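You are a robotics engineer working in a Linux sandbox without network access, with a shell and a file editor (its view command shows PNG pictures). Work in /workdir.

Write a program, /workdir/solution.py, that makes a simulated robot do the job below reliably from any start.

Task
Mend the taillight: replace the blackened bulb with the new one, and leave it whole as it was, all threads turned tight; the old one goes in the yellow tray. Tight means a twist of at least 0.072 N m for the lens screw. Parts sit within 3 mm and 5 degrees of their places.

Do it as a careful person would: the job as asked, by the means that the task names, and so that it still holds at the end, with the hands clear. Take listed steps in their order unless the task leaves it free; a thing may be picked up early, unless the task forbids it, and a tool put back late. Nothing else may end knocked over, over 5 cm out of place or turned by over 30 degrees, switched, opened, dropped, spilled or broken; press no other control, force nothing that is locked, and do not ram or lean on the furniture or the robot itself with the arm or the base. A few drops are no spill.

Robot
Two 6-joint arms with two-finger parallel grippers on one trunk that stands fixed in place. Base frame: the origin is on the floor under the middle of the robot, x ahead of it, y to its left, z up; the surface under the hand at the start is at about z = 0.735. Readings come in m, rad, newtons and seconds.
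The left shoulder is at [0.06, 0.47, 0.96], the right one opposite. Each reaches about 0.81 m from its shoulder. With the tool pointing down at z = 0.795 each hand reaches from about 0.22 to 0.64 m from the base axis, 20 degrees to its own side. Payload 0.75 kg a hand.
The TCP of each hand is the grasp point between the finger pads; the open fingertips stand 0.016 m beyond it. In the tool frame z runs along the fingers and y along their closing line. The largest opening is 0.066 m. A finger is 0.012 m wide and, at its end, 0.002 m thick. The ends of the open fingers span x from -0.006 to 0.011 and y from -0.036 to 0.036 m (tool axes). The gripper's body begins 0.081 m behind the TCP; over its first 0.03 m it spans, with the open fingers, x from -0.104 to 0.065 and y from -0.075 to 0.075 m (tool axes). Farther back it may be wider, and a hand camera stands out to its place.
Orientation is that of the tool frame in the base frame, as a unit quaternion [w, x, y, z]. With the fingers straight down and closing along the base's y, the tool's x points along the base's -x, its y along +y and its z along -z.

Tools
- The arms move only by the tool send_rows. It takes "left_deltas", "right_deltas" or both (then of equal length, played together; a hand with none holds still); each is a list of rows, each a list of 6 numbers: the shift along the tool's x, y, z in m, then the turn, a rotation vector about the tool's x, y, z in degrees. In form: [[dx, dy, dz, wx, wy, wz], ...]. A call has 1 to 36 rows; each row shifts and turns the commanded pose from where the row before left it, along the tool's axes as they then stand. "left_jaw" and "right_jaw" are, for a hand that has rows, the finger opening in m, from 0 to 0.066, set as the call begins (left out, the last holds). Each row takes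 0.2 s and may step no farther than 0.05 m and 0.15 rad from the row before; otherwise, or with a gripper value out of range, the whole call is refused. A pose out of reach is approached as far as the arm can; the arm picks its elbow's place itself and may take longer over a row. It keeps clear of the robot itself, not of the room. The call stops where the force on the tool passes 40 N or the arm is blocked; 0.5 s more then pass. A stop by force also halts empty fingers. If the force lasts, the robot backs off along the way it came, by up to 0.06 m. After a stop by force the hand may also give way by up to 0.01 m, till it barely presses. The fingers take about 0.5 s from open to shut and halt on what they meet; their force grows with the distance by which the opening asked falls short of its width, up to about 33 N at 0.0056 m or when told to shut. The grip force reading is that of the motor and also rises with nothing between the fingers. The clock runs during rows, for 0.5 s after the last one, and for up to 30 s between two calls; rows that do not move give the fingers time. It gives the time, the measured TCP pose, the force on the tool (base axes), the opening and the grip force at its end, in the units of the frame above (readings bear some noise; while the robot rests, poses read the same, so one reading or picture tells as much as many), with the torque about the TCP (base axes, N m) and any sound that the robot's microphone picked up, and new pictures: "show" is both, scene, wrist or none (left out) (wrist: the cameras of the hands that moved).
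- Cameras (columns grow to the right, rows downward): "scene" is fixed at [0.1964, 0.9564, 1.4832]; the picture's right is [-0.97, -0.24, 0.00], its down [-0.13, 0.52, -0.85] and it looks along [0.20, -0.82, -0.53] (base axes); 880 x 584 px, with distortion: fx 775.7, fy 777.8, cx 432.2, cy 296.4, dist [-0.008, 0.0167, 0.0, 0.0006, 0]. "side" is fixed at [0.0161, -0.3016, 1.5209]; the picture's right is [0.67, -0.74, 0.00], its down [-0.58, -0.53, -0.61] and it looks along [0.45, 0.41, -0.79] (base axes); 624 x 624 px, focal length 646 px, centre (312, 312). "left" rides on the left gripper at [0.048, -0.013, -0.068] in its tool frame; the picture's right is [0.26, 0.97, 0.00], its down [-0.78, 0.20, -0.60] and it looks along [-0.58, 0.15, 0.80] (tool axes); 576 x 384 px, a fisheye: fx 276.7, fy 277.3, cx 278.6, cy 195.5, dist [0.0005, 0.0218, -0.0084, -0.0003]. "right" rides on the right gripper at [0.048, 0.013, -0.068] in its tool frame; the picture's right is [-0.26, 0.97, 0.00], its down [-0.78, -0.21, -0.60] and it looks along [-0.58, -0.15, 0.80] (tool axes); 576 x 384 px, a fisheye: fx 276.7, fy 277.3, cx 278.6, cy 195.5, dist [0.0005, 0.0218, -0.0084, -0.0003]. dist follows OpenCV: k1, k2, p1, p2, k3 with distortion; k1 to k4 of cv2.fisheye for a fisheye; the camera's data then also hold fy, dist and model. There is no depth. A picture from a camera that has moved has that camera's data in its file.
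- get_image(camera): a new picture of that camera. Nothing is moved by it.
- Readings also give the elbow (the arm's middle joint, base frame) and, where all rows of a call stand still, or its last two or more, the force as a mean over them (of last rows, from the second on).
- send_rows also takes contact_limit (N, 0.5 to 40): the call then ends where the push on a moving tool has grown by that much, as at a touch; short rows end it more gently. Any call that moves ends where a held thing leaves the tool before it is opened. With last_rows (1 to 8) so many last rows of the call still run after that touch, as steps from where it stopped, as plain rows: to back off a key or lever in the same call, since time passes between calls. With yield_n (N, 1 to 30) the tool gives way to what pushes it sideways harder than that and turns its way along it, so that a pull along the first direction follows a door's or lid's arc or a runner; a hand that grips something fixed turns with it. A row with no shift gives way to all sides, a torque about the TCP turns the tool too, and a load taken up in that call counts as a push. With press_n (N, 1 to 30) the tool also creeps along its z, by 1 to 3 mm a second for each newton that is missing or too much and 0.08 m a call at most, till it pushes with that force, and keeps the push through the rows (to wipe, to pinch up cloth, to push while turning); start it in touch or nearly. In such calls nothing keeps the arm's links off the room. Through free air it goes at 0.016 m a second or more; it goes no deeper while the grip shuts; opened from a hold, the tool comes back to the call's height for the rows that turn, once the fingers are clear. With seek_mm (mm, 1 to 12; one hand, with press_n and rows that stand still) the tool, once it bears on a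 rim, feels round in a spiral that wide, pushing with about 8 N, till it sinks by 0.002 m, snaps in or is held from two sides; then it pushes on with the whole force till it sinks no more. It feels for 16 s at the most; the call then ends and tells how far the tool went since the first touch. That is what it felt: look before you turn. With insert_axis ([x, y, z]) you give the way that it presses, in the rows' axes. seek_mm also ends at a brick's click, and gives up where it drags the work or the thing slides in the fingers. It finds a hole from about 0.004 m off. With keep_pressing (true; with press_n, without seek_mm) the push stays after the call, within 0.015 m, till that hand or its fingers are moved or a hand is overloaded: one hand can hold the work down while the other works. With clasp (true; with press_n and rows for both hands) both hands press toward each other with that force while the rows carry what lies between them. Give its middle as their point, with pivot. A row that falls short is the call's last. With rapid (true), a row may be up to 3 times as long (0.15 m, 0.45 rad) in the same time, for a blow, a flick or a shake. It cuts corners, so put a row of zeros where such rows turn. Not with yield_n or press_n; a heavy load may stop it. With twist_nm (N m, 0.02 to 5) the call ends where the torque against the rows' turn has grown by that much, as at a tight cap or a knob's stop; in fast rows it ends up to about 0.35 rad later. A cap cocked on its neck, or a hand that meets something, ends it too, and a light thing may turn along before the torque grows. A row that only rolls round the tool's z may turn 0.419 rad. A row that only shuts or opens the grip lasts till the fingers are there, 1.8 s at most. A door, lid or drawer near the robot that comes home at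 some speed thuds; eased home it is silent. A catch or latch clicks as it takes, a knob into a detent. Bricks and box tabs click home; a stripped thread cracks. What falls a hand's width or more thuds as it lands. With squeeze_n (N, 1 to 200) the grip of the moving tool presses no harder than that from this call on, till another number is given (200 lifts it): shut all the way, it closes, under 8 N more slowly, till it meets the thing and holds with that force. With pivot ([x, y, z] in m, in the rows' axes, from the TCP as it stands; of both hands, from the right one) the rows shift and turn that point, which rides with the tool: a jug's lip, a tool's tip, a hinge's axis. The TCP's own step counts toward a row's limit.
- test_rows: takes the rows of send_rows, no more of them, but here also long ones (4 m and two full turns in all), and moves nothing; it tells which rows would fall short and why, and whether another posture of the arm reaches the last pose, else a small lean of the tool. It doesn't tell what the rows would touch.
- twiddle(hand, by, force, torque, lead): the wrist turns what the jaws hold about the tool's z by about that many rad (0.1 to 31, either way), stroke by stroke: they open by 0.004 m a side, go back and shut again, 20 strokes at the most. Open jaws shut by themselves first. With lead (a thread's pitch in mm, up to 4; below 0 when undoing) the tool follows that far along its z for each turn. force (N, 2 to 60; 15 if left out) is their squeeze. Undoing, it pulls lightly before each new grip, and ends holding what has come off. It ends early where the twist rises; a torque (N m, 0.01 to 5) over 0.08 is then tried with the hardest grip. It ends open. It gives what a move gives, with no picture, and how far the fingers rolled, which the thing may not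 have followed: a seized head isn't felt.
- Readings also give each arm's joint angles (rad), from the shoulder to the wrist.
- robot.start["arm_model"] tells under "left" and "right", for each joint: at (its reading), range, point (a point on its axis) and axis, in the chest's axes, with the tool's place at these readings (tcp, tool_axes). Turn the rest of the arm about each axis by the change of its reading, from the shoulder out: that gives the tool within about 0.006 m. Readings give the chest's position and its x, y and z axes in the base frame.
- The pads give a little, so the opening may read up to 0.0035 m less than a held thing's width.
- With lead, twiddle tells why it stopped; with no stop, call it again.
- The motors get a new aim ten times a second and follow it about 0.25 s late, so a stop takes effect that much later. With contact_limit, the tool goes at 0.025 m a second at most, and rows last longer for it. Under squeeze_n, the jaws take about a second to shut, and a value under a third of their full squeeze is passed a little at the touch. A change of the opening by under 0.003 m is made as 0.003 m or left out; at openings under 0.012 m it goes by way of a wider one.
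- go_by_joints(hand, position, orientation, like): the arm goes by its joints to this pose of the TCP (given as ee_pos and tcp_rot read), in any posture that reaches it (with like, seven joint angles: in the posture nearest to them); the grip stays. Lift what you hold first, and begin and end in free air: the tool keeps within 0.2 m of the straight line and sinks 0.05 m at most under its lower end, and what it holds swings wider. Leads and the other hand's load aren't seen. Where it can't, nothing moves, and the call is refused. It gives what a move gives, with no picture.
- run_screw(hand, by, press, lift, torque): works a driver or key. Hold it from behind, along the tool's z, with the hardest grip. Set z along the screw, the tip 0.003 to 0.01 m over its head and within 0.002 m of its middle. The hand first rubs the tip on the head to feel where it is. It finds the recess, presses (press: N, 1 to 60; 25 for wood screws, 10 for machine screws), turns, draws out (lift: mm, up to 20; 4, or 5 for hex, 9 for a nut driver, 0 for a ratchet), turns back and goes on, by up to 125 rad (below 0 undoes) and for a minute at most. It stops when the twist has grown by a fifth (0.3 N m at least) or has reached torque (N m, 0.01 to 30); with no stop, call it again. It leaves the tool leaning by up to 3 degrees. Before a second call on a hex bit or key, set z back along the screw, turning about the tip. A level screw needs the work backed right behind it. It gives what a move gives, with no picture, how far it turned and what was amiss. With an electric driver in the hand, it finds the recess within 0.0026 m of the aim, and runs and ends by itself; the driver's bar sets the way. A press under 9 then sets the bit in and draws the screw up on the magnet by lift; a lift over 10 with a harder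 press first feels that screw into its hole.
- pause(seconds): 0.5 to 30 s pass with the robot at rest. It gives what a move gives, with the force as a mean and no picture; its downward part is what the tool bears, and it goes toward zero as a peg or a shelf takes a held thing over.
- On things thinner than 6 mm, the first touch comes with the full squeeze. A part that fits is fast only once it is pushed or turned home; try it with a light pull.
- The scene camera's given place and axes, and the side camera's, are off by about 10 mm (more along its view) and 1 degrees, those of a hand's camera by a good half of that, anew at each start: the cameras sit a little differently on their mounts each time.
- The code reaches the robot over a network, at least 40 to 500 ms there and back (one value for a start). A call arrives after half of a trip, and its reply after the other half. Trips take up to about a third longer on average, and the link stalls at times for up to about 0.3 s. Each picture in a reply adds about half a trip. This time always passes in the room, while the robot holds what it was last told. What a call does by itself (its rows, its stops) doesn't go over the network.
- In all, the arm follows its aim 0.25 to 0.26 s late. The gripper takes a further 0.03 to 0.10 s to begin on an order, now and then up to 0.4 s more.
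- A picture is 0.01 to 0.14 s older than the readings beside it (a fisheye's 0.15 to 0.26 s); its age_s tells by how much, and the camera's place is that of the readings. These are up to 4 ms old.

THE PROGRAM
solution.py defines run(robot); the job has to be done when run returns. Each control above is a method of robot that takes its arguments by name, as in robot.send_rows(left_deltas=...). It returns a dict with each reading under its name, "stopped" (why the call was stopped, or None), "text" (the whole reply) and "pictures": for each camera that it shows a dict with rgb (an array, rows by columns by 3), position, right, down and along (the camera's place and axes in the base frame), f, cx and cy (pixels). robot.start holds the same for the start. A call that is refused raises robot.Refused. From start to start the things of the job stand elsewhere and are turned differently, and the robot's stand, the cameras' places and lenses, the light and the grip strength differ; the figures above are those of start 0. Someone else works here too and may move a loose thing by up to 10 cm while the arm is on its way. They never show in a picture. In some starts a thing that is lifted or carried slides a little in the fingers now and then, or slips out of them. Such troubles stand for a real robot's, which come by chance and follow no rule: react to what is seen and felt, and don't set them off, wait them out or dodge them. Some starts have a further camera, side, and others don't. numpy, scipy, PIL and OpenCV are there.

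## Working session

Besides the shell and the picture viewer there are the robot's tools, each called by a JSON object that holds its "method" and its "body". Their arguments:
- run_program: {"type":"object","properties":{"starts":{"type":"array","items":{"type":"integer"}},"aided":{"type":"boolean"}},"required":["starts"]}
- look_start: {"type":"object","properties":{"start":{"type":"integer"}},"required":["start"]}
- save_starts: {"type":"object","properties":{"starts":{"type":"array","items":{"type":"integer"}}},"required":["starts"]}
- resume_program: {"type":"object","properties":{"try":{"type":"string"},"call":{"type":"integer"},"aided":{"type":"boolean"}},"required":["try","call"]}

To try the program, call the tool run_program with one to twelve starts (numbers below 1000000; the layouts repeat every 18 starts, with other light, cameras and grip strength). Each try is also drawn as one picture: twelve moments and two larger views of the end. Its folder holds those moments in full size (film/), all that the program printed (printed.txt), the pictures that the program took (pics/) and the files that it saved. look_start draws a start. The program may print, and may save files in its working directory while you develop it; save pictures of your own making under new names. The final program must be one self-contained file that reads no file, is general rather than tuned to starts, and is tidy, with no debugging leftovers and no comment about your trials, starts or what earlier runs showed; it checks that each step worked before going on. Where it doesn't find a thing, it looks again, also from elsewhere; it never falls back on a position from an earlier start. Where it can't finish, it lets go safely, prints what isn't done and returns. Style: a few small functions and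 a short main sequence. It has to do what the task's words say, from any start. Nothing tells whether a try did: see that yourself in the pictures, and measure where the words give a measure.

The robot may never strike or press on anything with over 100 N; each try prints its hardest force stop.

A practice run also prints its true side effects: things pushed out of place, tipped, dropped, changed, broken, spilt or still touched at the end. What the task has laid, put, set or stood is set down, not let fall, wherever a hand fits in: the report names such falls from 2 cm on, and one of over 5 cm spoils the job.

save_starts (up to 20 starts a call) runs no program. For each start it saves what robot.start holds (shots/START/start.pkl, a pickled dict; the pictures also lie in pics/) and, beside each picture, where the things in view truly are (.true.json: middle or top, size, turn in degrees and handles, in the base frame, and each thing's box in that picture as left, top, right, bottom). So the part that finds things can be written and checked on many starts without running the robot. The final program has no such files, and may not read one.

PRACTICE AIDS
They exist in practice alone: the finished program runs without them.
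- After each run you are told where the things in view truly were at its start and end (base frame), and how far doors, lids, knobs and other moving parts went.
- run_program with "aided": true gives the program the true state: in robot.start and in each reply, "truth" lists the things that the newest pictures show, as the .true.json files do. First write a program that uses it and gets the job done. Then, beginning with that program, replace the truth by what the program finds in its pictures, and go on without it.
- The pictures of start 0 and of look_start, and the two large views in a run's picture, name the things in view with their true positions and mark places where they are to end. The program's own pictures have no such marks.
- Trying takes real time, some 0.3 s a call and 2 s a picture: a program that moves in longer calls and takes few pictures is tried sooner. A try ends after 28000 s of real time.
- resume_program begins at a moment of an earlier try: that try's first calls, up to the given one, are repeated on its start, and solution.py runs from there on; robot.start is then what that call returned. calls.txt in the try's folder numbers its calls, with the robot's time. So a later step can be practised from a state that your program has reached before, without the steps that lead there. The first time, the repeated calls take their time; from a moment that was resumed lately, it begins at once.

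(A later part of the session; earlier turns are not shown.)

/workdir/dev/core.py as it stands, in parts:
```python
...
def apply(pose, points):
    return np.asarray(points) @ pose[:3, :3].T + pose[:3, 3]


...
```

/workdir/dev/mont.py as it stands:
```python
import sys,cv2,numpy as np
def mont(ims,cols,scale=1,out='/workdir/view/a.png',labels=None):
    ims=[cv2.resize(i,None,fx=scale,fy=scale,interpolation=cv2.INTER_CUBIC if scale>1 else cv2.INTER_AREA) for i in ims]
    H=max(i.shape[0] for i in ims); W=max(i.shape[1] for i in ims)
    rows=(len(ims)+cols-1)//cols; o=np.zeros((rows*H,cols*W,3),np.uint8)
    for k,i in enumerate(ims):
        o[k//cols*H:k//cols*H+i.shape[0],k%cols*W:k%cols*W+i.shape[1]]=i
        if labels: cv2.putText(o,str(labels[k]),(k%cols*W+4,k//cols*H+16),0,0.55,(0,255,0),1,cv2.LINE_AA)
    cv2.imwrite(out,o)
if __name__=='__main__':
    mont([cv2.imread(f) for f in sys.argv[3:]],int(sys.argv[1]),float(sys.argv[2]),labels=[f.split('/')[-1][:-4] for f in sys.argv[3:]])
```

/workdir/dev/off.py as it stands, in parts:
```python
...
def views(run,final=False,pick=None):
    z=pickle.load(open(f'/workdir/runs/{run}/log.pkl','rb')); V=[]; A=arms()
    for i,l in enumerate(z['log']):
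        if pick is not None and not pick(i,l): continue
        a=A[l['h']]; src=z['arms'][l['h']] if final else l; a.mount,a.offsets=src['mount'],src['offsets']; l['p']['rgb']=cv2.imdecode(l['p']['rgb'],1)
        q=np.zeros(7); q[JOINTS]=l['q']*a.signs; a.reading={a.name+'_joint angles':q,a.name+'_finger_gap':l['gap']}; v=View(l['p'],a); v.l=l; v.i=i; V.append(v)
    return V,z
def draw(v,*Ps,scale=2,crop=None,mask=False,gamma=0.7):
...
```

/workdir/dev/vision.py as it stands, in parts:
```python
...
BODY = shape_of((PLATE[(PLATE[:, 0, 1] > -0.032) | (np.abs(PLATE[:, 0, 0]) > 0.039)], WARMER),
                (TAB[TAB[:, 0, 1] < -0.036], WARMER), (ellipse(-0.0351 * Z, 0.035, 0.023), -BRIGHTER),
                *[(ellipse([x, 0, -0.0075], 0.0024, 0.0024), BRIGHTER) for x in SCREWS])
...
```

{"method": "run_program", "body": {"starts": [105,111,112,114], "aided": true}}

```text
start 105: the program ran to its end; ended at 1512 s after 865 calls; force stops 0; side effects: none; picture: runs/054_start105/film.png
truly, at the start (base frame, m): taillight body middle [0.388, -0.032, 0.767], turned -67.0 degrees; red tail lens middle [0.394, -0.03, 0.773], turned -67.0 degrees; new bulb middle [0.297, -0.137, 0.754], turned 112.0 degrees; lens screw middle [0.376, 0.013, 0.787], turned -67.0 degrees; lens screw middle [0.412, -0.072, 0.787], turned -67.0 degrees; yellow tray top [0.378, 0.132, 0.749], turned 56.0 degrees; yellow tray middle [0.378, 0.132, 0.76], turned 56.0 degrees; taillight parts board middle [0.339, 0.0, 0.746], turned -96.0 degrees; taillight leaflet middle [0.672, 0.041, 0.868], turned -96.0 degrees; orange cross screwdriver middle [0.236, -0.13, 0.76], turned -96.0 degrees; orange work shirt middle [0.539, 0.495, 0.781], its own corners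 (two of the hem, then the upper outer ends) [[0.499, 0.535, 0.737], [0.433, 0.461, 0.737], [0.555, 0.435, 0.736], [0.463, 0.602, 0.736]], the middle of its top edge [0.54, 0.497, 0.737], 12% lying open
truly, at the end (base frame, m): taillight body middle [0.387, -0.034, 0.767], turned -67.0 degrees; red tail lens middle [0.394, -0.031, 0.773], turned -67.0 degrees; new bulb middle [0.393, -0.032, 0.773], turned 115.0 degrees; lens screw middle [0.375, 0.011, 0.787], turned -152.0 degrees; lens screw middle [0.411, -0.074, 0.787], turned -160.0 degrees; blackened bulb middle [0.37, 0.142, 0.759], turned 129.0 degrees; yellow tray top [0.378, 0.132, 0.749], turned 56.0 degrees; orange cross screwdriver middle [0.236, -0.131, 0.76], turned -96.0 degrees; yellow patch lead middle [0.464, -0.515, 0.737]; yellow tray middle [0.378, 0.132, 0.76], turned 56.0 degrees; orange work shirt middle [0.539, 0.495, 0.781], its own corners (two of the hem, then the upper outer ends) [[0.499, 0.535, 0.737], [0.433, 0.461, 0.737], [0.555, 0.435, 0.736], [0.463, 0.602, 0.736]], the middle of its top edge [0.54, 0.497, 0.737], 12% lying open; yellow plug middle [0.559, -0.479, 0.741], turned -90.0 degrees; red patch lead middle [0.464, -0.645, 0.737]
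ass -0.0
glass 0.0
glass -0.0
glass -0.0
glass -0.0
glass 0.0691
glass -0.0
glass -0.0
glass 0.085
glass 0.6071
bulb [ 0.3004 -0.1465  0.7569] 0.8075 [0.7758 0.8    0.7652] [-0.3827  0.895  -0.2291] 0.8098
down [ 0.3796  0.1603 -0.5622]
take right 0.0217
refit 0.7303 [-0.1927 -0.6009]
held 0.752 0.5 0.573
  aimed 863.5 est [ 0.8  1.3 31.3] F [ 1.4  1.5 -0.9] 0.0217 ([0.311, -0.036, 0.805], -87.0, 0) ([0.316, -0.036, 0.767], 91.0)
feel [ 0.7792 -0.289   0.5062] [-1.1 -1.8  4. ]
push 8 [-1.8 -1.4 15.9] [311.4267 -42.6587 786.9217]
[ 882.3 heard: snap ]
push 11 [-1.6 -1.1 19.3] [310.7875 -42.1199 786.6794]
  let go 888.1 est [ 1.3  1.2 60.9] F [ 1.4  1.  -0.4] 0.0376 ([0.31, -0.038, 0.773], -87.0, 0) ([0.317, -0.038, 0.767], 91.0)
body right 0.8164 [ 0.3112 -0.0385  0.7946] 91.6763 [-0.1334  0.3378]
socket [-0.0198 -0.1021]
== press_bulb 896.0
== put_on_lens 896.0
body left 0.5424 [ 0.3112 -0.04    0.7949] 91.1809 [0.71   0.0536]
lens left 0.9517 [0.3315 0.3784 0.7782] -90.1277 [0.7222 0.2757]
pre left 0.8824 [ 0.0443 -0.5157 -1.1153] -0.1209
take left 0.0553
in hand 1.0 [ 0.199   0.1932 -0.3926] [ 0.2506 -0.0568 -0.1536]
set [-0.1218  0.8047 -1.2836] 0.0553
lens left 0.8231 [ 0.3106 -0.0401  0.795 ] -88.9682 [-0.0541 -0.0631]
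== tighten_screw 961.2
lens right 0.6903 [ 0.3108 -0.04    0.7937] 91.7107 [-0.6842 -0.6468]
pre right 0.8523 [ 0.1283  1.325  -0.389 ] -1.0883
take right 0.0551
head [ 0.2707 -0.8117  4.0016] 0.158 [0.6818 0.6333 0.4887] (0.792, -34)
...........ttttS73:head [-1.0959  0.4598 -0.1792] 0.2008 [0.6875 0.6762 0.5001] (0.787, -61)
.-72 S12:-73 .-88 S14:-88 .-90 S47:-94 == carry 1175.3
lens left 0.9 [ 0.3078 -0.0349  0.794 ] 91.3134 [0.082  0.4157]
pre left 0.7353 [-0.7332  2.7565 -0.986 ] 0.7576
take left 0.0553
set [-0.4374  0.0905  2.0892] 0.0553
lens left 0.8552 [ 0.3107 -0.0327  0.7942] -90.6998 [0.2798 0.2925]
== tighten_screw 1230.5
lens right 0.7742 [ 0.3103 -0.0328  0.7934] -90.0678 [-1.0663 -0.8407]
pre right 0.875 [ 0.6047  0.9957 -1.4658] -1.1644
take right 0.0553
head [-1.8355 -0.8917  3.5123] 0.1424 [0.6871 0.6591 0.4872] (0.792, -46)
.........ttttttS77:head [-0.6484  1.0607 -0.9284] 0.1754 [0.7341 0.6889 0.4815] (0.787, -71)
.-73 S17:-74 .-75 t-77 .-78 S31:-79 .-84 S14:-85 == carry 1455.6
lens right 0.7771 [ 0.3109 -0.0258  0.7941] -91.5807 [-0.2753  0.5041]
pre right 0.8824 [-0.2314  0.5696 -1.2323] 0.46
take right 0.0553
set [ 0.3854 -1.2816 -0.4442] 0.0553
lens right 0.9085 [ 0.3939 -0.034   0.7945] -66.3165 [0.1356 0.2139]

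start 111: the program ran to its end; ended at 970 s after 511 calls; force stops 0; side effects: none; picture: runs/054_start111/film.png
truly, at the start (base frame, m): taillight body middle [0.426, -0.105, 0.767], turned -90.0 degrees; red tail lens middle [0.432, -0.105, 0.773], turned -90.0 degrees; new bulb middle [0.323, -0.318, 0.754], turned -138.0 degrees; lens screw middle [0.433, -0.059, 0.787], turned -90.0 degrees; lens screw middle [0.432, -0.151, 0.787], turned -90.0 degrees; yellow tray top [0.44, 0.052, 0.749], turned -91.0 degrees; yellow tray middle [0.44, 0.052, 0.76], turned -91.0 degrees; orange cross screwdriver middle [0.284, -0.284, 0.76], turned -91.0 degrees; taillight parts board middle [0.376, -0.146, 0.746], turned -91.0 degrees; taillight leaflet middle [0.693, -0.102, 0.868], turned -84.0 degrees; orange work shirt middle [0.589, 0.345, 0.781], its own corners (two of the hem, then the upper outer ends) [[0.549, 0.385, 0.737], [0.483, 0.31, 0.737], [0.605, 0.285, 0.736], [0.513, 0.451, 0.736]], the middle of its top edge [0.59, 0.347, 0.737], 12% lying open
truly, at the end (base frame, m): taillight body middle [0.322, 0.028, 0.767], turned 88.0 degrees; red tail lens middle [0.304, 0.292, 0.756], turned 90.0 degrees; new bulb middle [0.324, -0.318, 0.754], turned -138.0 degrees; lens screw middle [0.305, 0.246, 0.77], turned 46.0 degrees; lens screw middle [0.303, 0.338, 0.77], turned 43.0 degrees; blackened bulb middle [0.409, -0.084, 0.755], turned 123.0 degrees; yellow tray top [0.441, 0.052, 0.749], turned -91.0 degrees; orange cross screwdriver middle [0.284, -0.285, 0.76], turned -91.0 degrees; taillight parts board middle [0.377, -0.147, 0.746], turned -91.0 degrees; orange work shirt middle [0.589, 0.345, 0.781], its own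 corners (two of the hem, then the upper outer ends) [[0.549, 0.385, 0.737], [0.483, 0.31, 0.737], [0.605, 0.285, 0.736], [0.513, 0.451, 0.736]], the middle of its top edge [0.59, 0.347, 0.737], 12% lying open
1938 -1.7495 -1.1606] 0.1006 [0.5629 0.6961 0.4255] (0.787, 0)
.................head [-1.7515 -2.5959  4.6246] 0.2763 [0.5539 0.6334 0.3904] (0.792, -54)
== take_off_lens 634.9
lens left 0.8679 [0.3193 0.0255 0.7938] 91.2364 [-0.0281  0.8348]
pre right 0.8295 [ 1.5985 -0.5333  1.6661] -0.9136
take right 0.0557
pre left 0.9014 [-2.2059  2.3489 -1.2197] 0.5125
take left 0.0551
  pinned FL [ 1.6 -1.  -0.2] FR [-1.6 -3.   0.5] zR 777.4 0.0618 [('body', 328, 30, 767, 0), ('crew', 321, 76, 792, 0), ('crew', 323, -16, 792, 0), ('lens', 322, 30, 774, 0)]
  0 [10.2028  0.5864] FL [ 1.2 -2.6 -6.9] FR [ 0.  -0.6  0.7] zR 778.0 0.0618 [('body', 328, 31, 767, 0), ('crew', 320, 76, 799, 1), ('crew', 321, -17, 798, 6), ('lens', 320, 30, 785, 1)]
  8 [23.421  -2.0623] FL [ 3.1 -3.9 -4.5] FR [ 1.   1.4 11.3] zR 775.3 0.0618 [('body', 322, 29, 767, 0), ('crew', 319, 76, 811, 1), ('crew', 322, -17, 810, 1), ('lens', 320, 29, 797, 1)]
  up FL [-0.2 -2.1 -1.8] FR [ 1.   1.4 11.3] zR 775.3 0.0618 [('body', 322, 29, 767, 0), ('crew', 319, 76, 850, 0), ('crew', 322, -17, 849, 0), ('lens', 321, 29, 836, 0)]
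set [ 1.7467  2.5925 -1.808 ] 0.0551
lens left 0.7219 [0.3043 0.2876 0.7767] -90.0808 [ 0.2956 -0.1811]
== discard_bulb 755.7
body left 0.8355 [0.3129 0.0252 0.7941] 87.5888 [0.3379 0.4688]
socket [0.2412 0.2585]
body right 0.854 [0.3147 0.0255 0.7953] 86.9559 [ 0.1051 -0.0904]
take left 0.0215
[ 815.1 heard: pop ]
pull 8 [ 4.1151 -6.0136 14.8311] [ 1.  -0.2 -4.7] 0.0215 [ 1.2  3.  19.7]
pull 12 [  4.7003 -12.2438  26.9154] [-0.4 -0.7 -4.6] 0.0215 [-0.4  4.1 28.3]
tray [0.4355 0.0507 0.749 ] (array([0.4383, 0.0462, 0.749 ]), np.True_)
set [-0.8247  0.5882 -2.9567] 0.0215
in tray [0.1495 0.0888]
discard_bulb: the old bulb is not in the tray
== discard_bulb 877.5
body left 0.7451 [0.3122 0.0244 0.7939] 87.4867 [0.1198 0.3853]
socket [0.5828 0.6927]
in tray [0.1646 0.1109]
glass 0.2199
bulb [ 0.4094 -0.0968  0.7577] 0.5094 [0.2383 0.2867 0.2452] [-0.5124  0.8037 -0.3025] 0.9307
discard_bulb: the old bulb is out of reach
== discard_bulb 921.7
body left 0.8013 [0.3127 0.0245 0.7939] 87.6224 [0.1274 0.3449]
socket [0.6079 0.6575]
in tray [0.1438 0.0719]
glass 0.2257
bulb [ 0.4087 -0.0967  0.7575] 0.468 [0.2385 0.2829 0.2485] [-0.5124  0.8037 -0.3025] 0.9316
discard_bulb: the old bulb is out of reach
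Stopped: discard_bulb failed 3 times. Not done: put the old bulb in the tray; put the new bulb in; press it home; put the lens on; tighten the screws; set the taillight back in its place

start 112: the program ran to its end; ended at 1101 s after 664 calls; force stops 0; side effects: none; picture: runs/054_start112/film.png
truly, at the start (base frame, m): taillight body middle [0.385, -0.029, 0.767], turned -68.0 degrees; red tail lens middle [0.391, -0.026, 0.773], turned -68.0 degrees; new bulb middle [0.359, -0.168, 0.754], turned -135.0 degrees; lens screw middle [0.373, 0.016, 0.787], turned -68.0 degrees; lens screw middle [0.409, -0.069, 0.787], turned -68.0 degrees; yellow tray top [0.414, 0.129, 0.749], turned -90.0 degrees; orange cross screwdriver middle [0.263, -0.21, 0.76], turned -90.0 degrees; taillight parts board middle [0.354, -0.07, 0.746], turned -90.0 degrees; yellow tray middle [0.414, 0.129, 0.76], turned -90.0 degrees; taillight leaflet middle [0.685, -0.028, 0.868], turned -104.0 degrees
truly, at the end (base frame, m): taillight body middle [0.301, 0.042, 0.767], turned 92.0 degrees; red tail lens middle [0.33, 0.311, 0.756], turned 90.0 degrees; new bulb middle [0.294, 0.041, 0.773], turned -87.0 degrees; lens screw middle [0.33, 0.266, 0.77], turned 49.0 degrees; lens screw middle [0.331, 0.358, 0.77], turned 83.0 degrees; blackened bulb middle [0.404, 0.141, 0.759], turned 135.0 degrees; yellow tray top [0.415, 0.129, 0.749], turned -90.0 degrees; orange cross screwdriver middle [0.263, -0.21, 0.76], turned -90.0 degrees; yellow tray middle [0.415, 0.129, 0.76], turned -90.0 degrees; yellow patch lead middle [0.514, -0.515, 0.737]; taillight parts board middle [0.354, -0.071, 0.746], turned -90.0 degrees; orange work shirt middle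 [0.589, 0.495, 0.781], its own corners (two of the hem, then the upper outer ends) [[0.549, 0.535, 0.737], [0.483, 0.46, 0.737], [0.605, 0.435, 0.736], [0.513, 0.601, 0.736]], the middle of its top edge [0.59, 0.497, 0.737], 12% lying open
ld 0.8704 0.5 2.8648
  aimed 831.4 est [ 0.6 -0.1 29.8] F [ 2.   3.7 -3.5] 0.0217 ([0.299, 0.044, 0.804], -88.0, 1) ([0.304, 0.046, 0.767], 89.0)
feel [ 1.8458 -1.1942  0.7724] [-0.6 -1.7  2.3]
push 8 [ 0.3  1.9 12.8] [299.006   42.5095 785.5825]
push 11 [ 0.9  3.5 14.7] [299.0379  42.8056 786.151 ]
[ 848.6 heard: snap ]
push 14 [ 0.3  5.4 19.6] [298.3275  43.2024 785.8912]
  let go 854.7 est [ 0.6 -1.4 57. ] F [ 3.   3.3 -3. ] 0.0377 ([0.3, 0.043, 0.773], -90.0, 0) ([0.306, 0.043, 0.767], 89.0)
body right 0.8182 [0.2988 0.0464 0.7931] 90.0972 [0.1554 0.1179]
socket [-0.007  -0.0576]
== press_bulb 864.5
== put_on_lens 864.5
body left 0.7379 [0.2978 0.0458 0.7943] 90.2435 [0.158  0.1332]
lens left 0.7108 [0.3207 0.3164 0.7766] -89.9576 [-0.1121 -0.0023]
pre left 0.96 [0.5697 0.346  0.8205] 0.0826
take left 0.0553
in hand 1.0 [-0.3302  0.23   -0.3807] [-0.2035  0.0205  0.202 ]
set [ 0.1298 -1.1737  3.9097] 0.0554
lens left 0.5912 [0.2973 0.044  0.7979] -90.1695 [-5.1353 -0.1133]
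lens left 0.8125 [0.2976 0.0436 0.7983] -90.4865 [-4.5382 -0.3174]
put_on_lens: the lens does not sit on the body
== put_on_lens 941.3
== take_off_lens 941.3
lens left 0.5776 [0.2975 0.0433 0.7976] -90.4091 [-5.26    0.0103]
lens left 0.6855 [0.2972 0.0438 0.798 ] -90.5471 [-4.7858  0.0136]
pre right 0.6023 [2.797  0.6542 2.3862] -0.7368
take right 0.0563
pre left 0.8933 [-2.5622 -1.8667  3.6194] 1.0878
take left 0.0558
  pinned FL [0.  1.5 0.1] FR [-0.3 -1.6 -0.2] zR 781.6 0.0614 [('body', 304, 41, 767, 0), ('crew', 299, -5, 792, 0), ('crew', 303, 86, 792, 12), ('lens', 301, 40, 778, 5)]
  0 [12.8791  1.7607] FL [ 3.2 -5.1 -5.7] FR [-0.4 -0.2 -1. ] zR 783.4 0.0614 [('body', 302, 42, 767, 0), ('crew', 295, -5, 804, 4), ('crew', 299, 87, 805, 4), ('lens', 298, 41, 791, 4)]
  8 [ 22.4822 -10.2935] FL [ 3.2 -4.3 -4.1] FR [0.8 1.5 5.3] zR 771.3 0.0614 [('body', 301, 42, 767, 0), ('crew', 296, -4, 813, 5), ('crew', 300, 88, 814, 5), ('lens', 299, 42, 800, 5)]
  up FL [ 0.6 -0.2 -2.3] FR [0.8 1.5 5.3] zR 771.3 0.0614 [('body', 301, 42, 767, 0), ('crew', 297, -4, 848, 5), ('crew', 300, 88, 849, 5), ('lens', 300, 42, 835, 5)]
set [ 1.7722 -0.1371 -0.8552] 0.0553
lens left 0.8133 [0.3228 0.3155 0.7766] -88.8175 [-0.0224  0.059 ]
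put_on_lens: the taillight's body cannot be made out
== put_on_lens 1094.4
put_on_lens: the right arm refused: it found no way there; nothing moved
Stopped: put_on_lens failed 3 times. Not done: put the lens on; tighten the screws; set the taillight back in its place

start 114: the program ran to its end; ended at 1788 s after 946 calls; force stops 0; side effects: none; picture: runs/054_start114/film.png
truly, at the start (base frame, m): taillight body middle [0.351, -0.014, 0.767], turned -103.0 degrees; red tail lens middle [0.358, -0.016, 0.773], turned -103.0 degrees; new bulb middle [0.322, -0.201, 0.754], turned -106.0 degrees; lens screw middle [0.368, 0.029, 0.787], turned -103.0 degrees; lens screw middle [0.347, -0.06, 0.787], turned -103.0 degrees; yellow tray top [0.379, 0.144, 0.749], turned -85.0 degrees; yellow tray middle [0.379, 0.144, 0.76], turned -85.0 degrees; orange cross screwdriver middle [0.26, -0.208, 0.76], turned -85.0 degrees; taillight parts board middle [0.337, -0.06, 0.746], turned -85.0 degrees; taillight leaflet middle [0.669, -0.072, 0.868], turned -107.0 degrees; orange work shirt middle [0.539, 0.445, 0.781], its own corners (two of the hem, then the upper outer ends) [[0.499, 0.485, 0.737], [0.433, 0.41, 0.737], [0.555, 0.385, 0.736], [0.463, 0.551, 0.736]], the middle of its top edge [0.54, 0.447, 0.737], 12% lying open
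truly, at the end (base frame, m): taillight body middle [0.349, -0.013, 0.767], turned -103.0 degrees; red tail lens middle [0.356, -0.015, 0.773], turned -103.0 degrees; new bulb middle [0.355, -0.014, 0.773], turned 76.0 degrees; lens screw middle [0.366, 0.03, 0.787], turned 116.0 degrees; lens screw middle [0.345, -0.059, 0.787], turned 43.0 degrees; yellow tray top [0.379, 0.143, 0.749], turned -85.0 degrees; orange cross screwdriver middle [0.26, -0.209, 0.76], turned -85.0 degrees; yellow tray middle [0.379, 0.143, 0.76], turned -85.0 degrees; yellow patch lead middle [0.464, -0.565, 0.737]; orange work shirt middle [0.539, 0.445, 0.781], its own corners (two of the hem, then the upper outer ends) [[0.499, 0.485, 0.737], [0.433, 0.41, 0.737], [0.555, 0.385, 0.736], [0.463, 0.551, 0.736]], the middle of its top edge [0.54, 0.447, 0.737], 12% lying open; taillight parts board middle [0.337, -0.061, 0.746], turned -85.0 degrees
57.2 est [ 0.3 -1.1 32.4] F [ 0.3 -1.6 -0.8] 0.0216 ([0.304, -0.012, 0.805], -89.0, 3) ([0.31, -0.011, 0.767], 91.0)
feel [-0.3261 -0.6912  0.7507] [-0.6 -0.4  3.4]
push 8 [-0.2  0.9 13.1] [312.4234 -19.4095 790.227 ]
push 11 [-0.7  3.  18.2] [312.1661 -20.0825 789.6691]
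[ 977.8 heard: snap ]
push 14 [-0.2  3.4 21.6] [312.0877 -20.1602 789.0089]
  let go 984.2 est [-2.  -0.6 59.4] F [ 0.7  1.5 -1.3] 0.0376 ([0.305, -0.012, 0.773], -89.0, 0) ([0.311, -0.012, 0.767], 92.0)
body right 0.7987 [ 0.3143 -0.016   0.7947] 90.2407 [-0.3318 -0.3372]
socket [ 0.0114 -0.0517]
== press_bulb 993.2
== put_on_lens 993.2
body left 0.8117 [ 0.3142 -0.017   0.7949] 89.148 [-0.0835  0.0853]
lens left 0.8344 [0.311  0.3123 0.7772] -90.781 [-0.5426 -1.1959]
pre left 0.7467 [0.6788 1.3016 2.1571] -0.2625
take left 0.0554
in hand 1.0 [ 0.4259 -0.0084  1.2844] [ 0.4833 -0.3201  0.0421]
set [1.2328 0.1095 1.0532] 0.0554
lens left 0.7215 [ 0.3152 -0.0163  0.7943] -90.7403 [-1.4078  0.5735]
== tighten_screw 1062.7
lens right 0.7438 [ 0.3145 -0.0169  0.7944] 90.6087 [-1.0169 -0.2708]
pre right 0.9318 [ 0.738   0.529  -0.2216] -0.4966
take right 0.055
head [-4.6892  3.4255 11.3829] 0.1912 [0.5517 0.5328 0.2973] (0.799, 34)
..............tt!head [ 1.6879 -1.782   0.9342] 0.1644 [0.6532 0.6023 0.5587] (0.787, -128)
.-177 S9:173 .156 S11:155 .149 S27:144 == carry 1302.6
lens left 0.5577 [ 0.3133 -0.0111  0.7925] 88.8192 [-2.4233  0.7995]
lens left 0.5438 [ 0.3137 -0.0095  0.793 ] -91.2041 [-1.1804  2.0697]
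lens left 0.7914 [ 0.3132 -0.0106  0.7956] -91.225 [-0.0715 -0.2191]
pre left 0.6892 [ 0.3975  0.9861 -0.4488] 0.1603
take left 0.0554
set [-1.4036  1.311   0.4166] 0.0554
lens left 0.8961 [ 0.3095 -0.0146  0.7943] -90.1737 [-0.4606  0.5968]
== tighten_screw 1391.2
lens right 0.7 [ 0.309  -0.0153  0.7938] -88.7957 [-0.2994 -0.4157]
pre right 0.9318 [0.872  0.4036 0.0713] -0.5341
take right 0.055
head [-0.6196 -0.3676  5.1913] 0.3208 [0.6341 0.5981 0.5108] (0.792, -88)
..............ttS67:head [0.4497 0.781  0.643 ] 0.2247 [0.6607 0.6024 0.5323] (0.787, -122)
.-124 S9:-124 .-125 t-127 .-128 t-130 .-131 t-134 .-134 t-136 head [-0.5167  1.1195 -0.3631] 0.2553 [0.682  0.6385 0.4913] (0.787, -136)
.-137 S24:-137 .-138 t-139 .-141 S11:-140 == carry 1726.5
lens left 0.8627 [ 0.3129 -0.0105  0.7942] -92.2294 [-2.2335  0.3172]
pre left 0.9605 [0.2725 0.1671 0.7942] 0.1042
take left 0.0554
set [-1.2304  0.5718  1.0705] 0.0554
lens left 0.6993 [ 0.3649 -0.0208  0.7939] -105.8658 [-1.9519  1.073 ]
```

```bash
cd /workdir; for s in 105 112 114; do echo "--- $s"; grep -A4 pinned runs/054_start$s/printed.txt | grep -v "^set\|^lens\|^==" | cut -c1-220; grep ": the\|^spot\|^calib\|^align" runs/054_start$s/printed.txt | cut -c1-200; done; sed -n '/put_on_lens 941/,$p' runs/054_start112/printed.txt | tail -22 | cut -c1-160
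```

```text
--- 105
  pinned FL [-0.6  1.3  1.1] FR [-0.9  0.  -1.2] zR 776.1 0.0617 [('body', 317, -35, 767, 0), ('crew', 310, -81, 792, 0), ('crew', 311, 11, 792, 0), ('lens', 310, -35, 774, 0)]
  0 [11.7991  0.0471] FL [ 2.4 -4.1 -5.9] FR [ 0.   0.7 -0.5] zR 776.2 0.0617 [('body', 316, -34, 767, 0), ('crew', 309, -81, 798, 4), ('crew', 310, 12, 799, 1), ('lens', 309, -35, 785, 1)]
  8 [22.8616 -2.6489] FL [ 2.4 -3.1 -6.4] FR [ 1.   0.2 11.6] zR 773.5 0.0617 [('body', 316, -34, 767, 0), ('crew', 308, -82, 810, 1), ('crew', 310, 11, 810, 1), ('lens', 309, -36, 796, 1)]
  up FL [ 2.2 -3.3 -3.2] FR [ 1.   0.2 11.6] zR 773.5 0.0617 [('body', 316, -34, 767, 0), ('crew', 310, -82, 850, 0), ('crew', 311, 11, 850, 0), ('crew', 312, 11, 850, 0), ('lens', 311, -36, 836, 0), ('lens', 311, -35, 8
calibrate left 0.923 [-10.0101   2.0595   7.5126] [-0.     -0.1227  0.0149 -0.5642 -0.5432  0.3014] [0.8743 0.8823 0.4972 0.5573 0.2454 0.3154 0.1542] [ 0.3942 -0.0317] -66.3079
calibrate right 0.9595 [-4.9566 -7.2183  7.2861] [ 0.     -0.343   0.1485  2.0627  1.0331 -1.514 ] [0.5901 0.527  0.4906 0.7892 0.6525 0.4758 0.2241] [ 0.3852 -0.0248] -64.8505
align [ 0.0083 -1.1626]
spot [ 0.311 -0.037] -90.0
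--- 112
  pinned FL [-0.2  0.1  0. ] FR [ 2.3  1.6 -2.5] zR 776.5 0.0615 [('body', 305, 46, 767, 0), ('crew', 297, 0, 792, 0), ('crew', 299, 93, 792, 0), ('lens', 298, 46, 774, 0)]
  0 [16.0968 -0.3711] FL [ 3.8 -4.  -5.5] FR [ 0.9  0.9 -1.1] zR 776.1 0.0615 [('body', 304, 47, 767, 0), ('crew', 296, -1, 802, 0), ('crew', 297, 92, 802, 0), ('lens', 297, 45, 788, 0), ('lens', 297, 46, 788, 0)]
  up FL [ 0.5 -1.3 -1.1] FR [ 0.9  0.9 -1.1] zR 776.1 0.0615 [('body', 304, 47, 767, 0), ('crew', 297, -1, 853, 0), ('crew', 298, 92, 853, 0), ('lens', 298, 46, 839, 0)]
--
  pinned FL [0.  1.5 0.1] FR [-0.3 -1.6 -0.2] zR 781.6 0.0614 [('body', 304, 41, 767, 0), ('crew', 299, -5, 792, 0), ('crew', 303, 86, 792, 12), ('lens', 301, 40, 778, 5)]
  0 [12.8791  1.7607] FL [ 3.2 -5.1 -5.7] FR [-0.4 -0.2 -1. ] zR 783.4 0.0614 [('body', 302, 42, 767, 0), ('crew', 295, -5, 804, 4), ('crew', 299, 87, 805, 4), ('lens', 298, 41, 791, 4)]
  8 [ 22.4822 -10.2935] FL [ 3.2 -4.3 -4.1] FR [0.8 1.5 5.3] zR 771.3 0.0614 [('body', 301, 42, 767, 0), ('crew', 296, -4, 813, 5), ('crew', 300, 88, 814, 5), ('lens', 299, 42, 800, 5)]
  up FL [ 0.6 -0.2 -2.3] FR [0.8 1.5 5.3] zR 771.3 0.0614 [('body', 301, 42, 767, 0), ('crew', 297, -4, 848, 5), ('crew', 300, 88, 849, 5), ('lens', 300, 42, 835, 5)]
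calibrate left 0.9176 [3.8875 2.7723 7.1691] [-0.      0.1328 -0.1913 -0.8151  3.1848  2.0742] [1.4555 0.5765 0.9372 1.3455 0.5346 0.2898 0.6069] [ 0.38   -0.0289] -67.2797
calibrate right 0.9932 [-4.5641  3.575   3.5274] [ 0.      0.565  -0.9793  0.5355 -0.2817 -3.8654] [0.4861 0.089  0.5025 0.1789 0.6264 0.6513 0.2671] [ 0.3955 -0.0247] -66.8364
align [1.2792 0.548 ]
spot [0.293 0.053] -90.0
put_on_lens: the lens does not sit on the body
put_on_lens: the taillight's body cannot be made out
put_on_lens: the right arm refused: it found no way there; nothing moved
--- 114
  pinned FL [-0.8 -0.2 -0.2] FR [-0.7  0.2 -1.9] zR 776.5 0.0616 [('body', 312, -13, 767, 0), ('crew', 304, 33, 792, 0), ('crew', 308, -59, 792, 0), ('lens', 306, -13, 774, 0)]
  0 [11.931   1.1787] FL [ 4.5 -5.2 -6.4] FR [ 0.1 -0.3  0.1] zR 777.7 0.0616 [('body', 311, -11, 767, 0), ('crew', 304, 35, 800, 1), ('crew', 306, -57, 799, 1), ('lens', 304, -10, 786, 1)]
  8 [20.8107 -2.1854] FL [ 2.9 -4.  -4.7] FR [-1.4 -0.9 14.3] zR 774.4 0.0616 [('body', 311, -11, 767, 0), ('crew', 303, 35, 809, 1), ('crew', 306, -57, 808, 1), ('lens', 304, -10, 795, 1)]
  up FL [-2.   1.4 -0.5] FR [-1.4 -0.9 14.3] zR 774.4 0.0616 [('body', 311, -11, 767, 0), ('crew', 304, 35, 847, 0), ('crew', 306, -57, 846, 0), ('lens', 304, -11, 833, 0)]
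calibrate left 0.9486 [ 4.5407  7.0685 -8.9084] [-0.     -0.2616  0.1571  0.9639 -5.9849  3.4848] [0.5024 0.4133 0.8024 1.118  1.0001 1.0439 1.0105] [ 0.3802 -0.0137] -103.6472
calibrate right 0.9535 [ 0.9523 -5.297   4.9864] [ 0.     -0.261   0.0359  2.635   1.6398  3.9151] [0.7411 0.774  0.5341 0.5023 0.5482 0.532 ] [ 0.3453 -0.0073] -101.5189
align [-1.4817 -2.7915]
spot [ 0.311 -0.019] -90.0
== put_on_lens 941.3
== take_off_lens 941.3
lens left 0.5776 [0.2975 0.0433 0.7976] -90.4091 [-5.26    0.0103]
lens left 0.6855 [0.2972 0.0438 0.798 ] -90.5471 [-4.7858  0.0136]
pre right 0.6023 [2.797  0.6542 2.3862] -0.7368
take right 0.0563
pre left 0.8933 [-2.5622 -1.8667  3.6194] 1.0878
take left 0.0558
  pinned FL [0.  1.5 0.1] FR [-0.3 -1.6 -0.2] zR 781.6 0.0614 [('body', 304, 41, 767, 0), ('crew', 299, -5, 792, 0), ('crew', 303, 86, 792, 12), ('lens', 301, 4
  0 [12.8791  1.7607] FL [ 3.2 -5.1 -5.7] FR [-0.4 -0.2 -1. ] zR 783.4 0.0614 [('body', 302, 42, 767, 0), ('crew', 295, -5, 804, 4), ('crew', 299, 87, 805, 4), 
  8 [ 22.4822 -10.2935] FL [ 3.2 -4.3 -4.1] FR [0.8 1.5 5.3] zR 771.3 0.0614 [('body', 301, 42, 767, 0), ('crew', 296, -4, 813, 5), ('crew', 300, 88, 814, 5), (
  up FL [ 0.6 -0.2 -2.3] FR [0.8 1.5 5.3] zR 771.3 0.0614 [('body', 301, 42, 767, 0), ('crew', 297, -4, 848, 5), ('crew', 300, 88, 849, 5), ('lens', 300, 42, 83
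set [ 1.7722 -0.1371 -0.8552] 0.0553
lens left 0.8133 [0.3228 0.3155 0.7766] -88.8175 [-0.0224  0.059 ]
put_on_lens: the taillight's body cannot be made out
== put_on_lens 1094.4
put_on_lens: the right arm refused: it found no way there; nothing moved
Stopped: put_on_lens failed 3 times. Not done: put the lens on; tighten the screws; set the taillight back in its place
```

```bash
cd /workdir/dev; cat > r6.py <<'E'
from off import *
V,z=views('054_start112',pick=lambda i,l:l['t']>860)
ims=[];lab=[]
for v in V: print(round(v.l['t']),v.l['h'],v.l['tag'][:4],v.l['light'][:3,3])
W=[v for v in V if 'measure_body' in v.l['tag'] and v.l['t']>1000]
mont([draw(v,apply(v.l['light'],BODY[0][:,0]),scale=1) for v in W[:9]],3,0.9)
E
python3 r6.py
```

```text
862 right ['look_at', 'close_views', 'measure_body', 'socket_is_empty'] [0.2977 0.0495 0.795 ]
864 right ['look_at', 'close_views', 'measure_body', 'socket_is_empty'] [0.2977 0.0495 0.795 ]
873 left ['look_at', 'close_views', 'measure_body', 'put_on_lens'] [0.2988 0.0464 0.795 ]
876 left ['look_at', 'close_views', 'measure_body', 'put_on_lens'] [0.2988 0.0464 0.795 ]
881 left ['look_at', 'close_views', 'measure_lens', 'put_on_lens'] [0.2978 0.0458 0.795 ]
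884 left ['look_at', 'close_views', 'measure_lens', 'put_on_lens'] [0.2978 0.0458 0.795 ]
888 left ['take_lens', 'put_on_lens', 'attempts', 'run'] [0.2978 0.0458 0.795 ]
904 left ['held_lens', 'put_on_lens', 'attempts', 'run'] [0.2978 0.0458 0.795 ]
921 left ['look_at', 'close_views', 'measure_lens', 'put_on_lens'] [0.2978 0.0458 0.795 ]
924 left ['look_at', 'close_views', 'measure_lens', 'put_on_lens'] [0.2978 0.0458 0.795 ]
930 left ['look_at', 'vantages', 'find_lens', 'measure_lens'] [0.2978 0.0458 0.795 ]
933 left ['look_at', 'close_views', 'measure_lens', 'put_on_lens'] [0.2978 0.0458 0.795 ]
936 left ['look_at', 'close_views', 'measure_lens', 'put_on_lens'] [0.2978 0.0458 0.795 ]
945 left ['look_at', 'vantages', 'survey', 'take_off_lens'] [0.2978 0.0458 0.795 ]
947 left ['look_at', 'vantages', 'survey', 'take_off_lens'] [0.2978 0.0458 0.795 ]
950 left ['look_at', 'vantages', 'survey', 'take_off_lens'] [0.2978 0.0458 0.795 ]
952 left ['look_at', 'vantages', 'survey', 'take_off_lens'] [0.2978 0.0458 0.795 ]
957 left ['look_at', 'close_views', 'measure_lens', 'take_off_lens'] [0.2978 0.0458 0.795 ]
960 left ['look_at', 'close_views', 'measure_lens', 'take_off_lens'] [0.2978 0.0458 0.795 ]
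964 left ['look_at', 'vantages', 'find_lens', 'measure_lens'] [0.2978 0.0458 0.795 ]
967 left ['look_at', 'close_views', 'measure_lens', 'take_off_lens'] [0.2978 0.0458 0.795 ]
970 left ['look_at', 'close_views', 'measure_lens', 'take_off_lens'] [0.2978 0.0458 0.795 ]
978 right ['take_lens', 'lift_lens', 'take_off_lens', 'attempts'] [0.2978 0.0458 0.795 ]
990 left ['take_lens', 'lift_lens', 'take_off_lens', 'attempts'] [0.3    0.0445 0.795 ]
1051 left ['look_at', 'close_views', 'measure_lens', 'take_off_lens'] [0.3    0.0445 0.795 ]
1054 left ['look_at', 'close_views', 'measure_lens', 'take_off_lens'] [0.3    0.0445 0.795 ]
1059 left ['look_at', 'vantages', '<genexpr>', 'measure_body'] [0.3    0.0445 0.795 ]
1062 left ['look_at', 'vantages', '<genexpr>', 'measure_body'] [0.3    0.0445 0.795 ]
1066 left ['look_at', 'vantages', '<genexpr>', 'measure_body'] [0.3    0.0445 0.795 ]
1069 left ['look_at', 'vantages', '<genexpr>', 'measure_body'] [0.3    0.0445 0.795 ]
1072 left ['look_at', 'vantages', '<genexpr>', 'measure_body'] [0.3    0.0445 0.795 ]
1076 left ['look_at', 'vantages', '<genexpr>', 'measure_body'] [0.3    0.0445 0.795 ]
1080 left ['look_at', 'vantages', '<genexpr>', 'measure_body'] [0.3    0.0445 0.795 ]
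1083 left ['look_at', 'vantages', '<genexpr>', 'measure_body'] [0.3    0.0445 0.795 ]
1086 left ['look_at', 'vantages', '<genexpr>', 'measure_body'] [0.3    0.0445 0.795 ]
```

View /workdir/view/a.png

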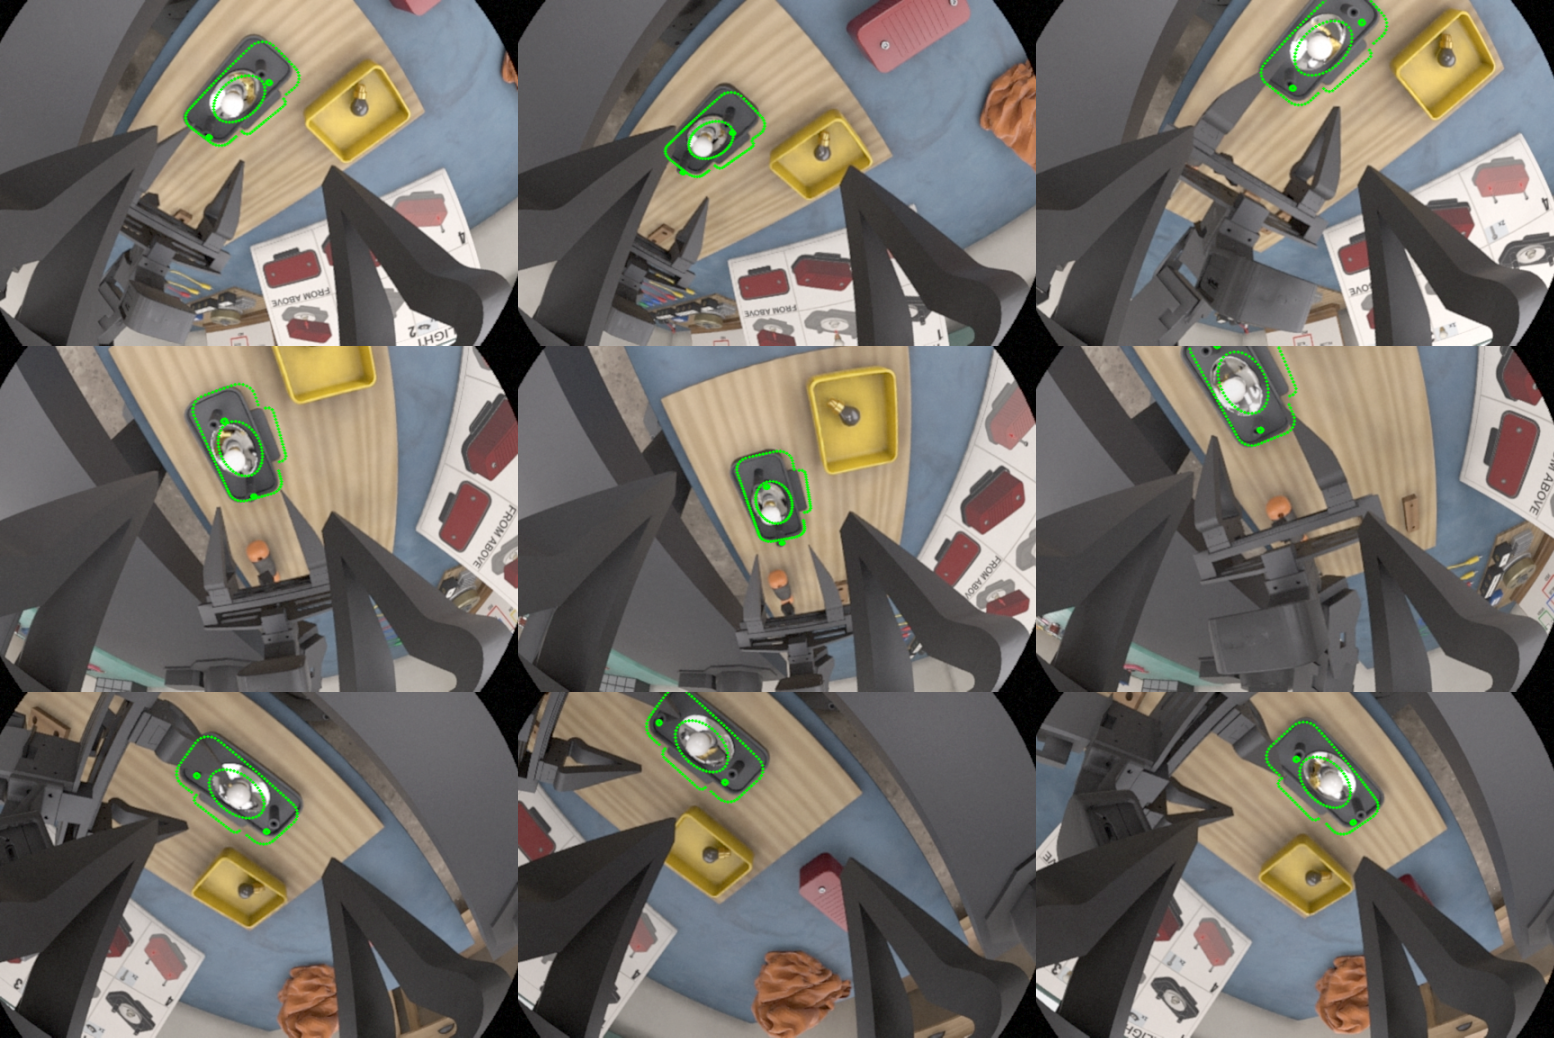

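View /workdir/runs/054_start114/film.png

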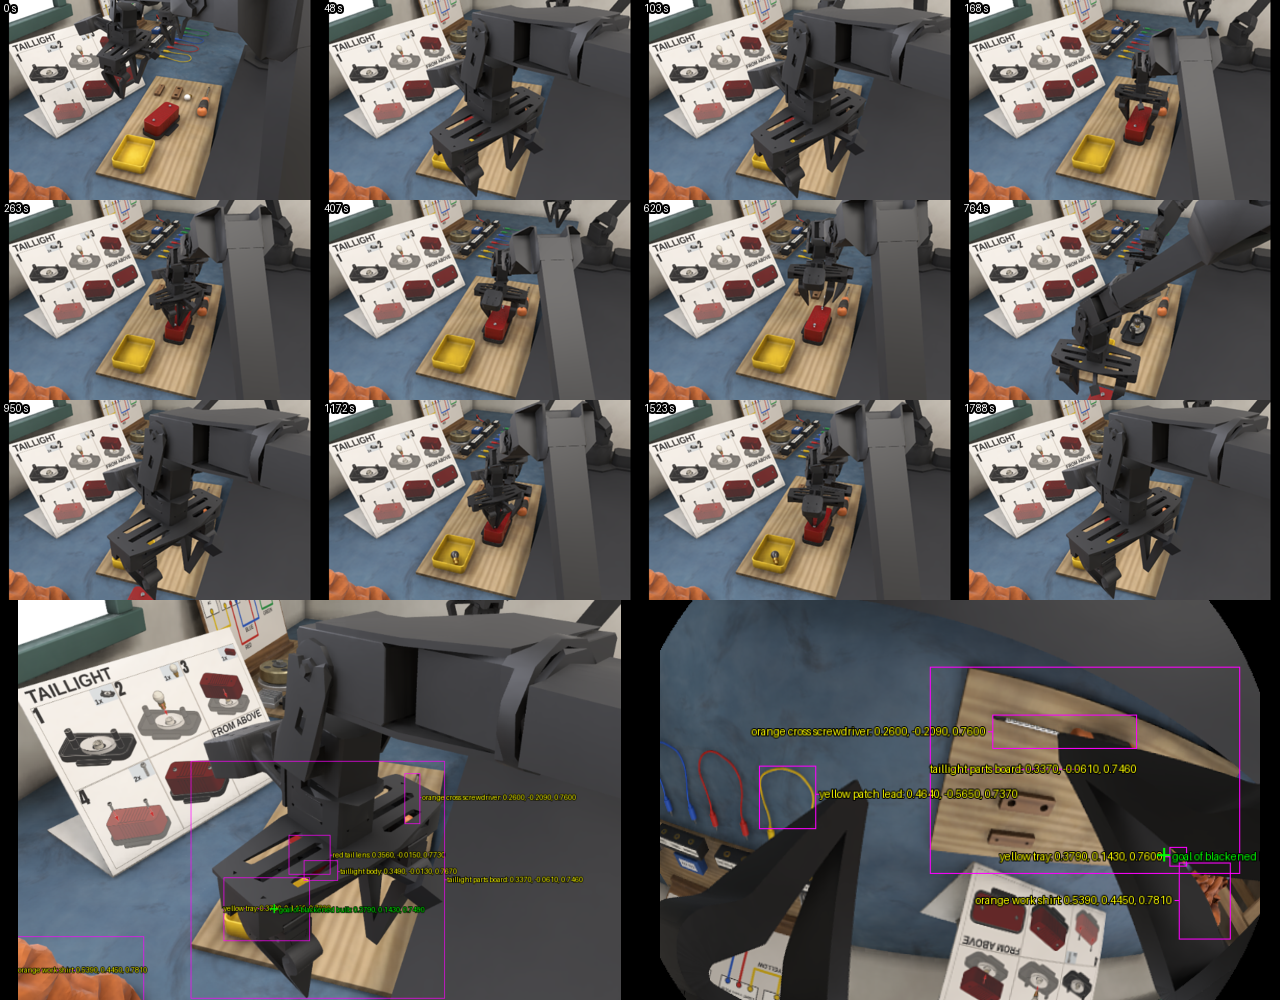

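```bash
cd /workdir; sed -n '/== discard/,/== press/p' runs/054_start114/printed.txt | cut -c1-170 | tr '\n' '|' | cut -c1-3500; ls -l --time-style=full-iso runs/054_start*/printed.txt | cut -c30-
```

```text
== discard_bulb 761.1|body left 0.8366 [ 0.3145 -0.016   0.7952] 88.9992 [-0.0308  0.3379]|socket [0.2051 0.1481]|body right 0.8032 [ 0.314  -0.0157  0.7939] 89.9272 [-0.2714 -0.2805]|take left 0.0213|[ 820.0 heard: pop ]|pull 8 [ 1.0169 -7.9907 14.367 ] [-0.7  0.5 -4.8] 0.0211 [-0.7  1.6 20.4]|pull 12 [  3.7976 -13.4295  27.0169] [ 0.8 -0.8 -3.2] 0.0211 [-0.7  0.9 28.5]|tray [0.3888 0.1385 0.749 ] (array([0.3925, 0.1375, 0.749 ]), np.True_)|set [-0.3685  0.782   1.2174] 0.021|in tray [0.7613 0.716 ]|== fit_bulb 872.3|body right 0.5372 [ 0.3134 -0.015   0.794 ] 90.0282 [-0.3588  0.0424]|socket [0.7894 0.7349]|glass -0.0|glass -0.0|glass 0.0|glass -0.0|glass -0.0|glass 0.0|glass 0.0|glass -0.0|glass 0.5719|bulb [ 0.3286 -0.1986  0.7559] 0.3912 [0.6906 0.7499 0.8055] [-0.2919 -0.9351 -0.2011] 0.8393|down [2.0228 1.5485 0.1844]|take right 0.0216|refit 0.8077 [ 0.3836 -0.2564]|held 0.7682 1.0 -2.2918|  aimed 957.2 est [ 0.3 -1.1 32.4] F [ 0.3 -1.6 -0.8] 0.0216 ([0.304, -0.012, 0.805], -89.0, 3) ([0.31, -0.011, 0.767], 91.0)|feel [-0.3261 -0.6912  0.7507] [-0.6 -0.4  3.4]|push 8 [-0.2  0.9 13.1] [312.4234 -19.4095 790.227 ]|push 11 [-0.7  3.  18.2] [312.1661 -20.0825 789.6691]|[ 977.8 heard: snap ]|push 14 [-0.2  3.4 21.6] [312.0877 -20.1602 789.0089]|  let go 984.2 est [-2.  -0.6 59.4] F [ 0.7  1.5 -1.3] 0.0376 ([0.305, -0.012, 0.773], -89.0, 0) ([0.311, -0.012, 0.767], 92.0)|body right 0.7987 [ 0.3143 -0.016   0.7947] 90.2407 [-0.3318 -0.3372]|socket [ 0.0114 -0.0517]|== press_bulb 993.2|
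 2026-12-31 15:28:08.059496108 +0000 runs/054_start105/printed.txt
 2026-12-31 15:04:47.935429173 +0000 runs/054_start111/printed.txt
 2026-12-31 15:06:09.379433067 +0000 runs/054_start112/printed.txt
 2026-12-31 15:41:36.519534757 +0000 runs/054_start114/printed.txt
```

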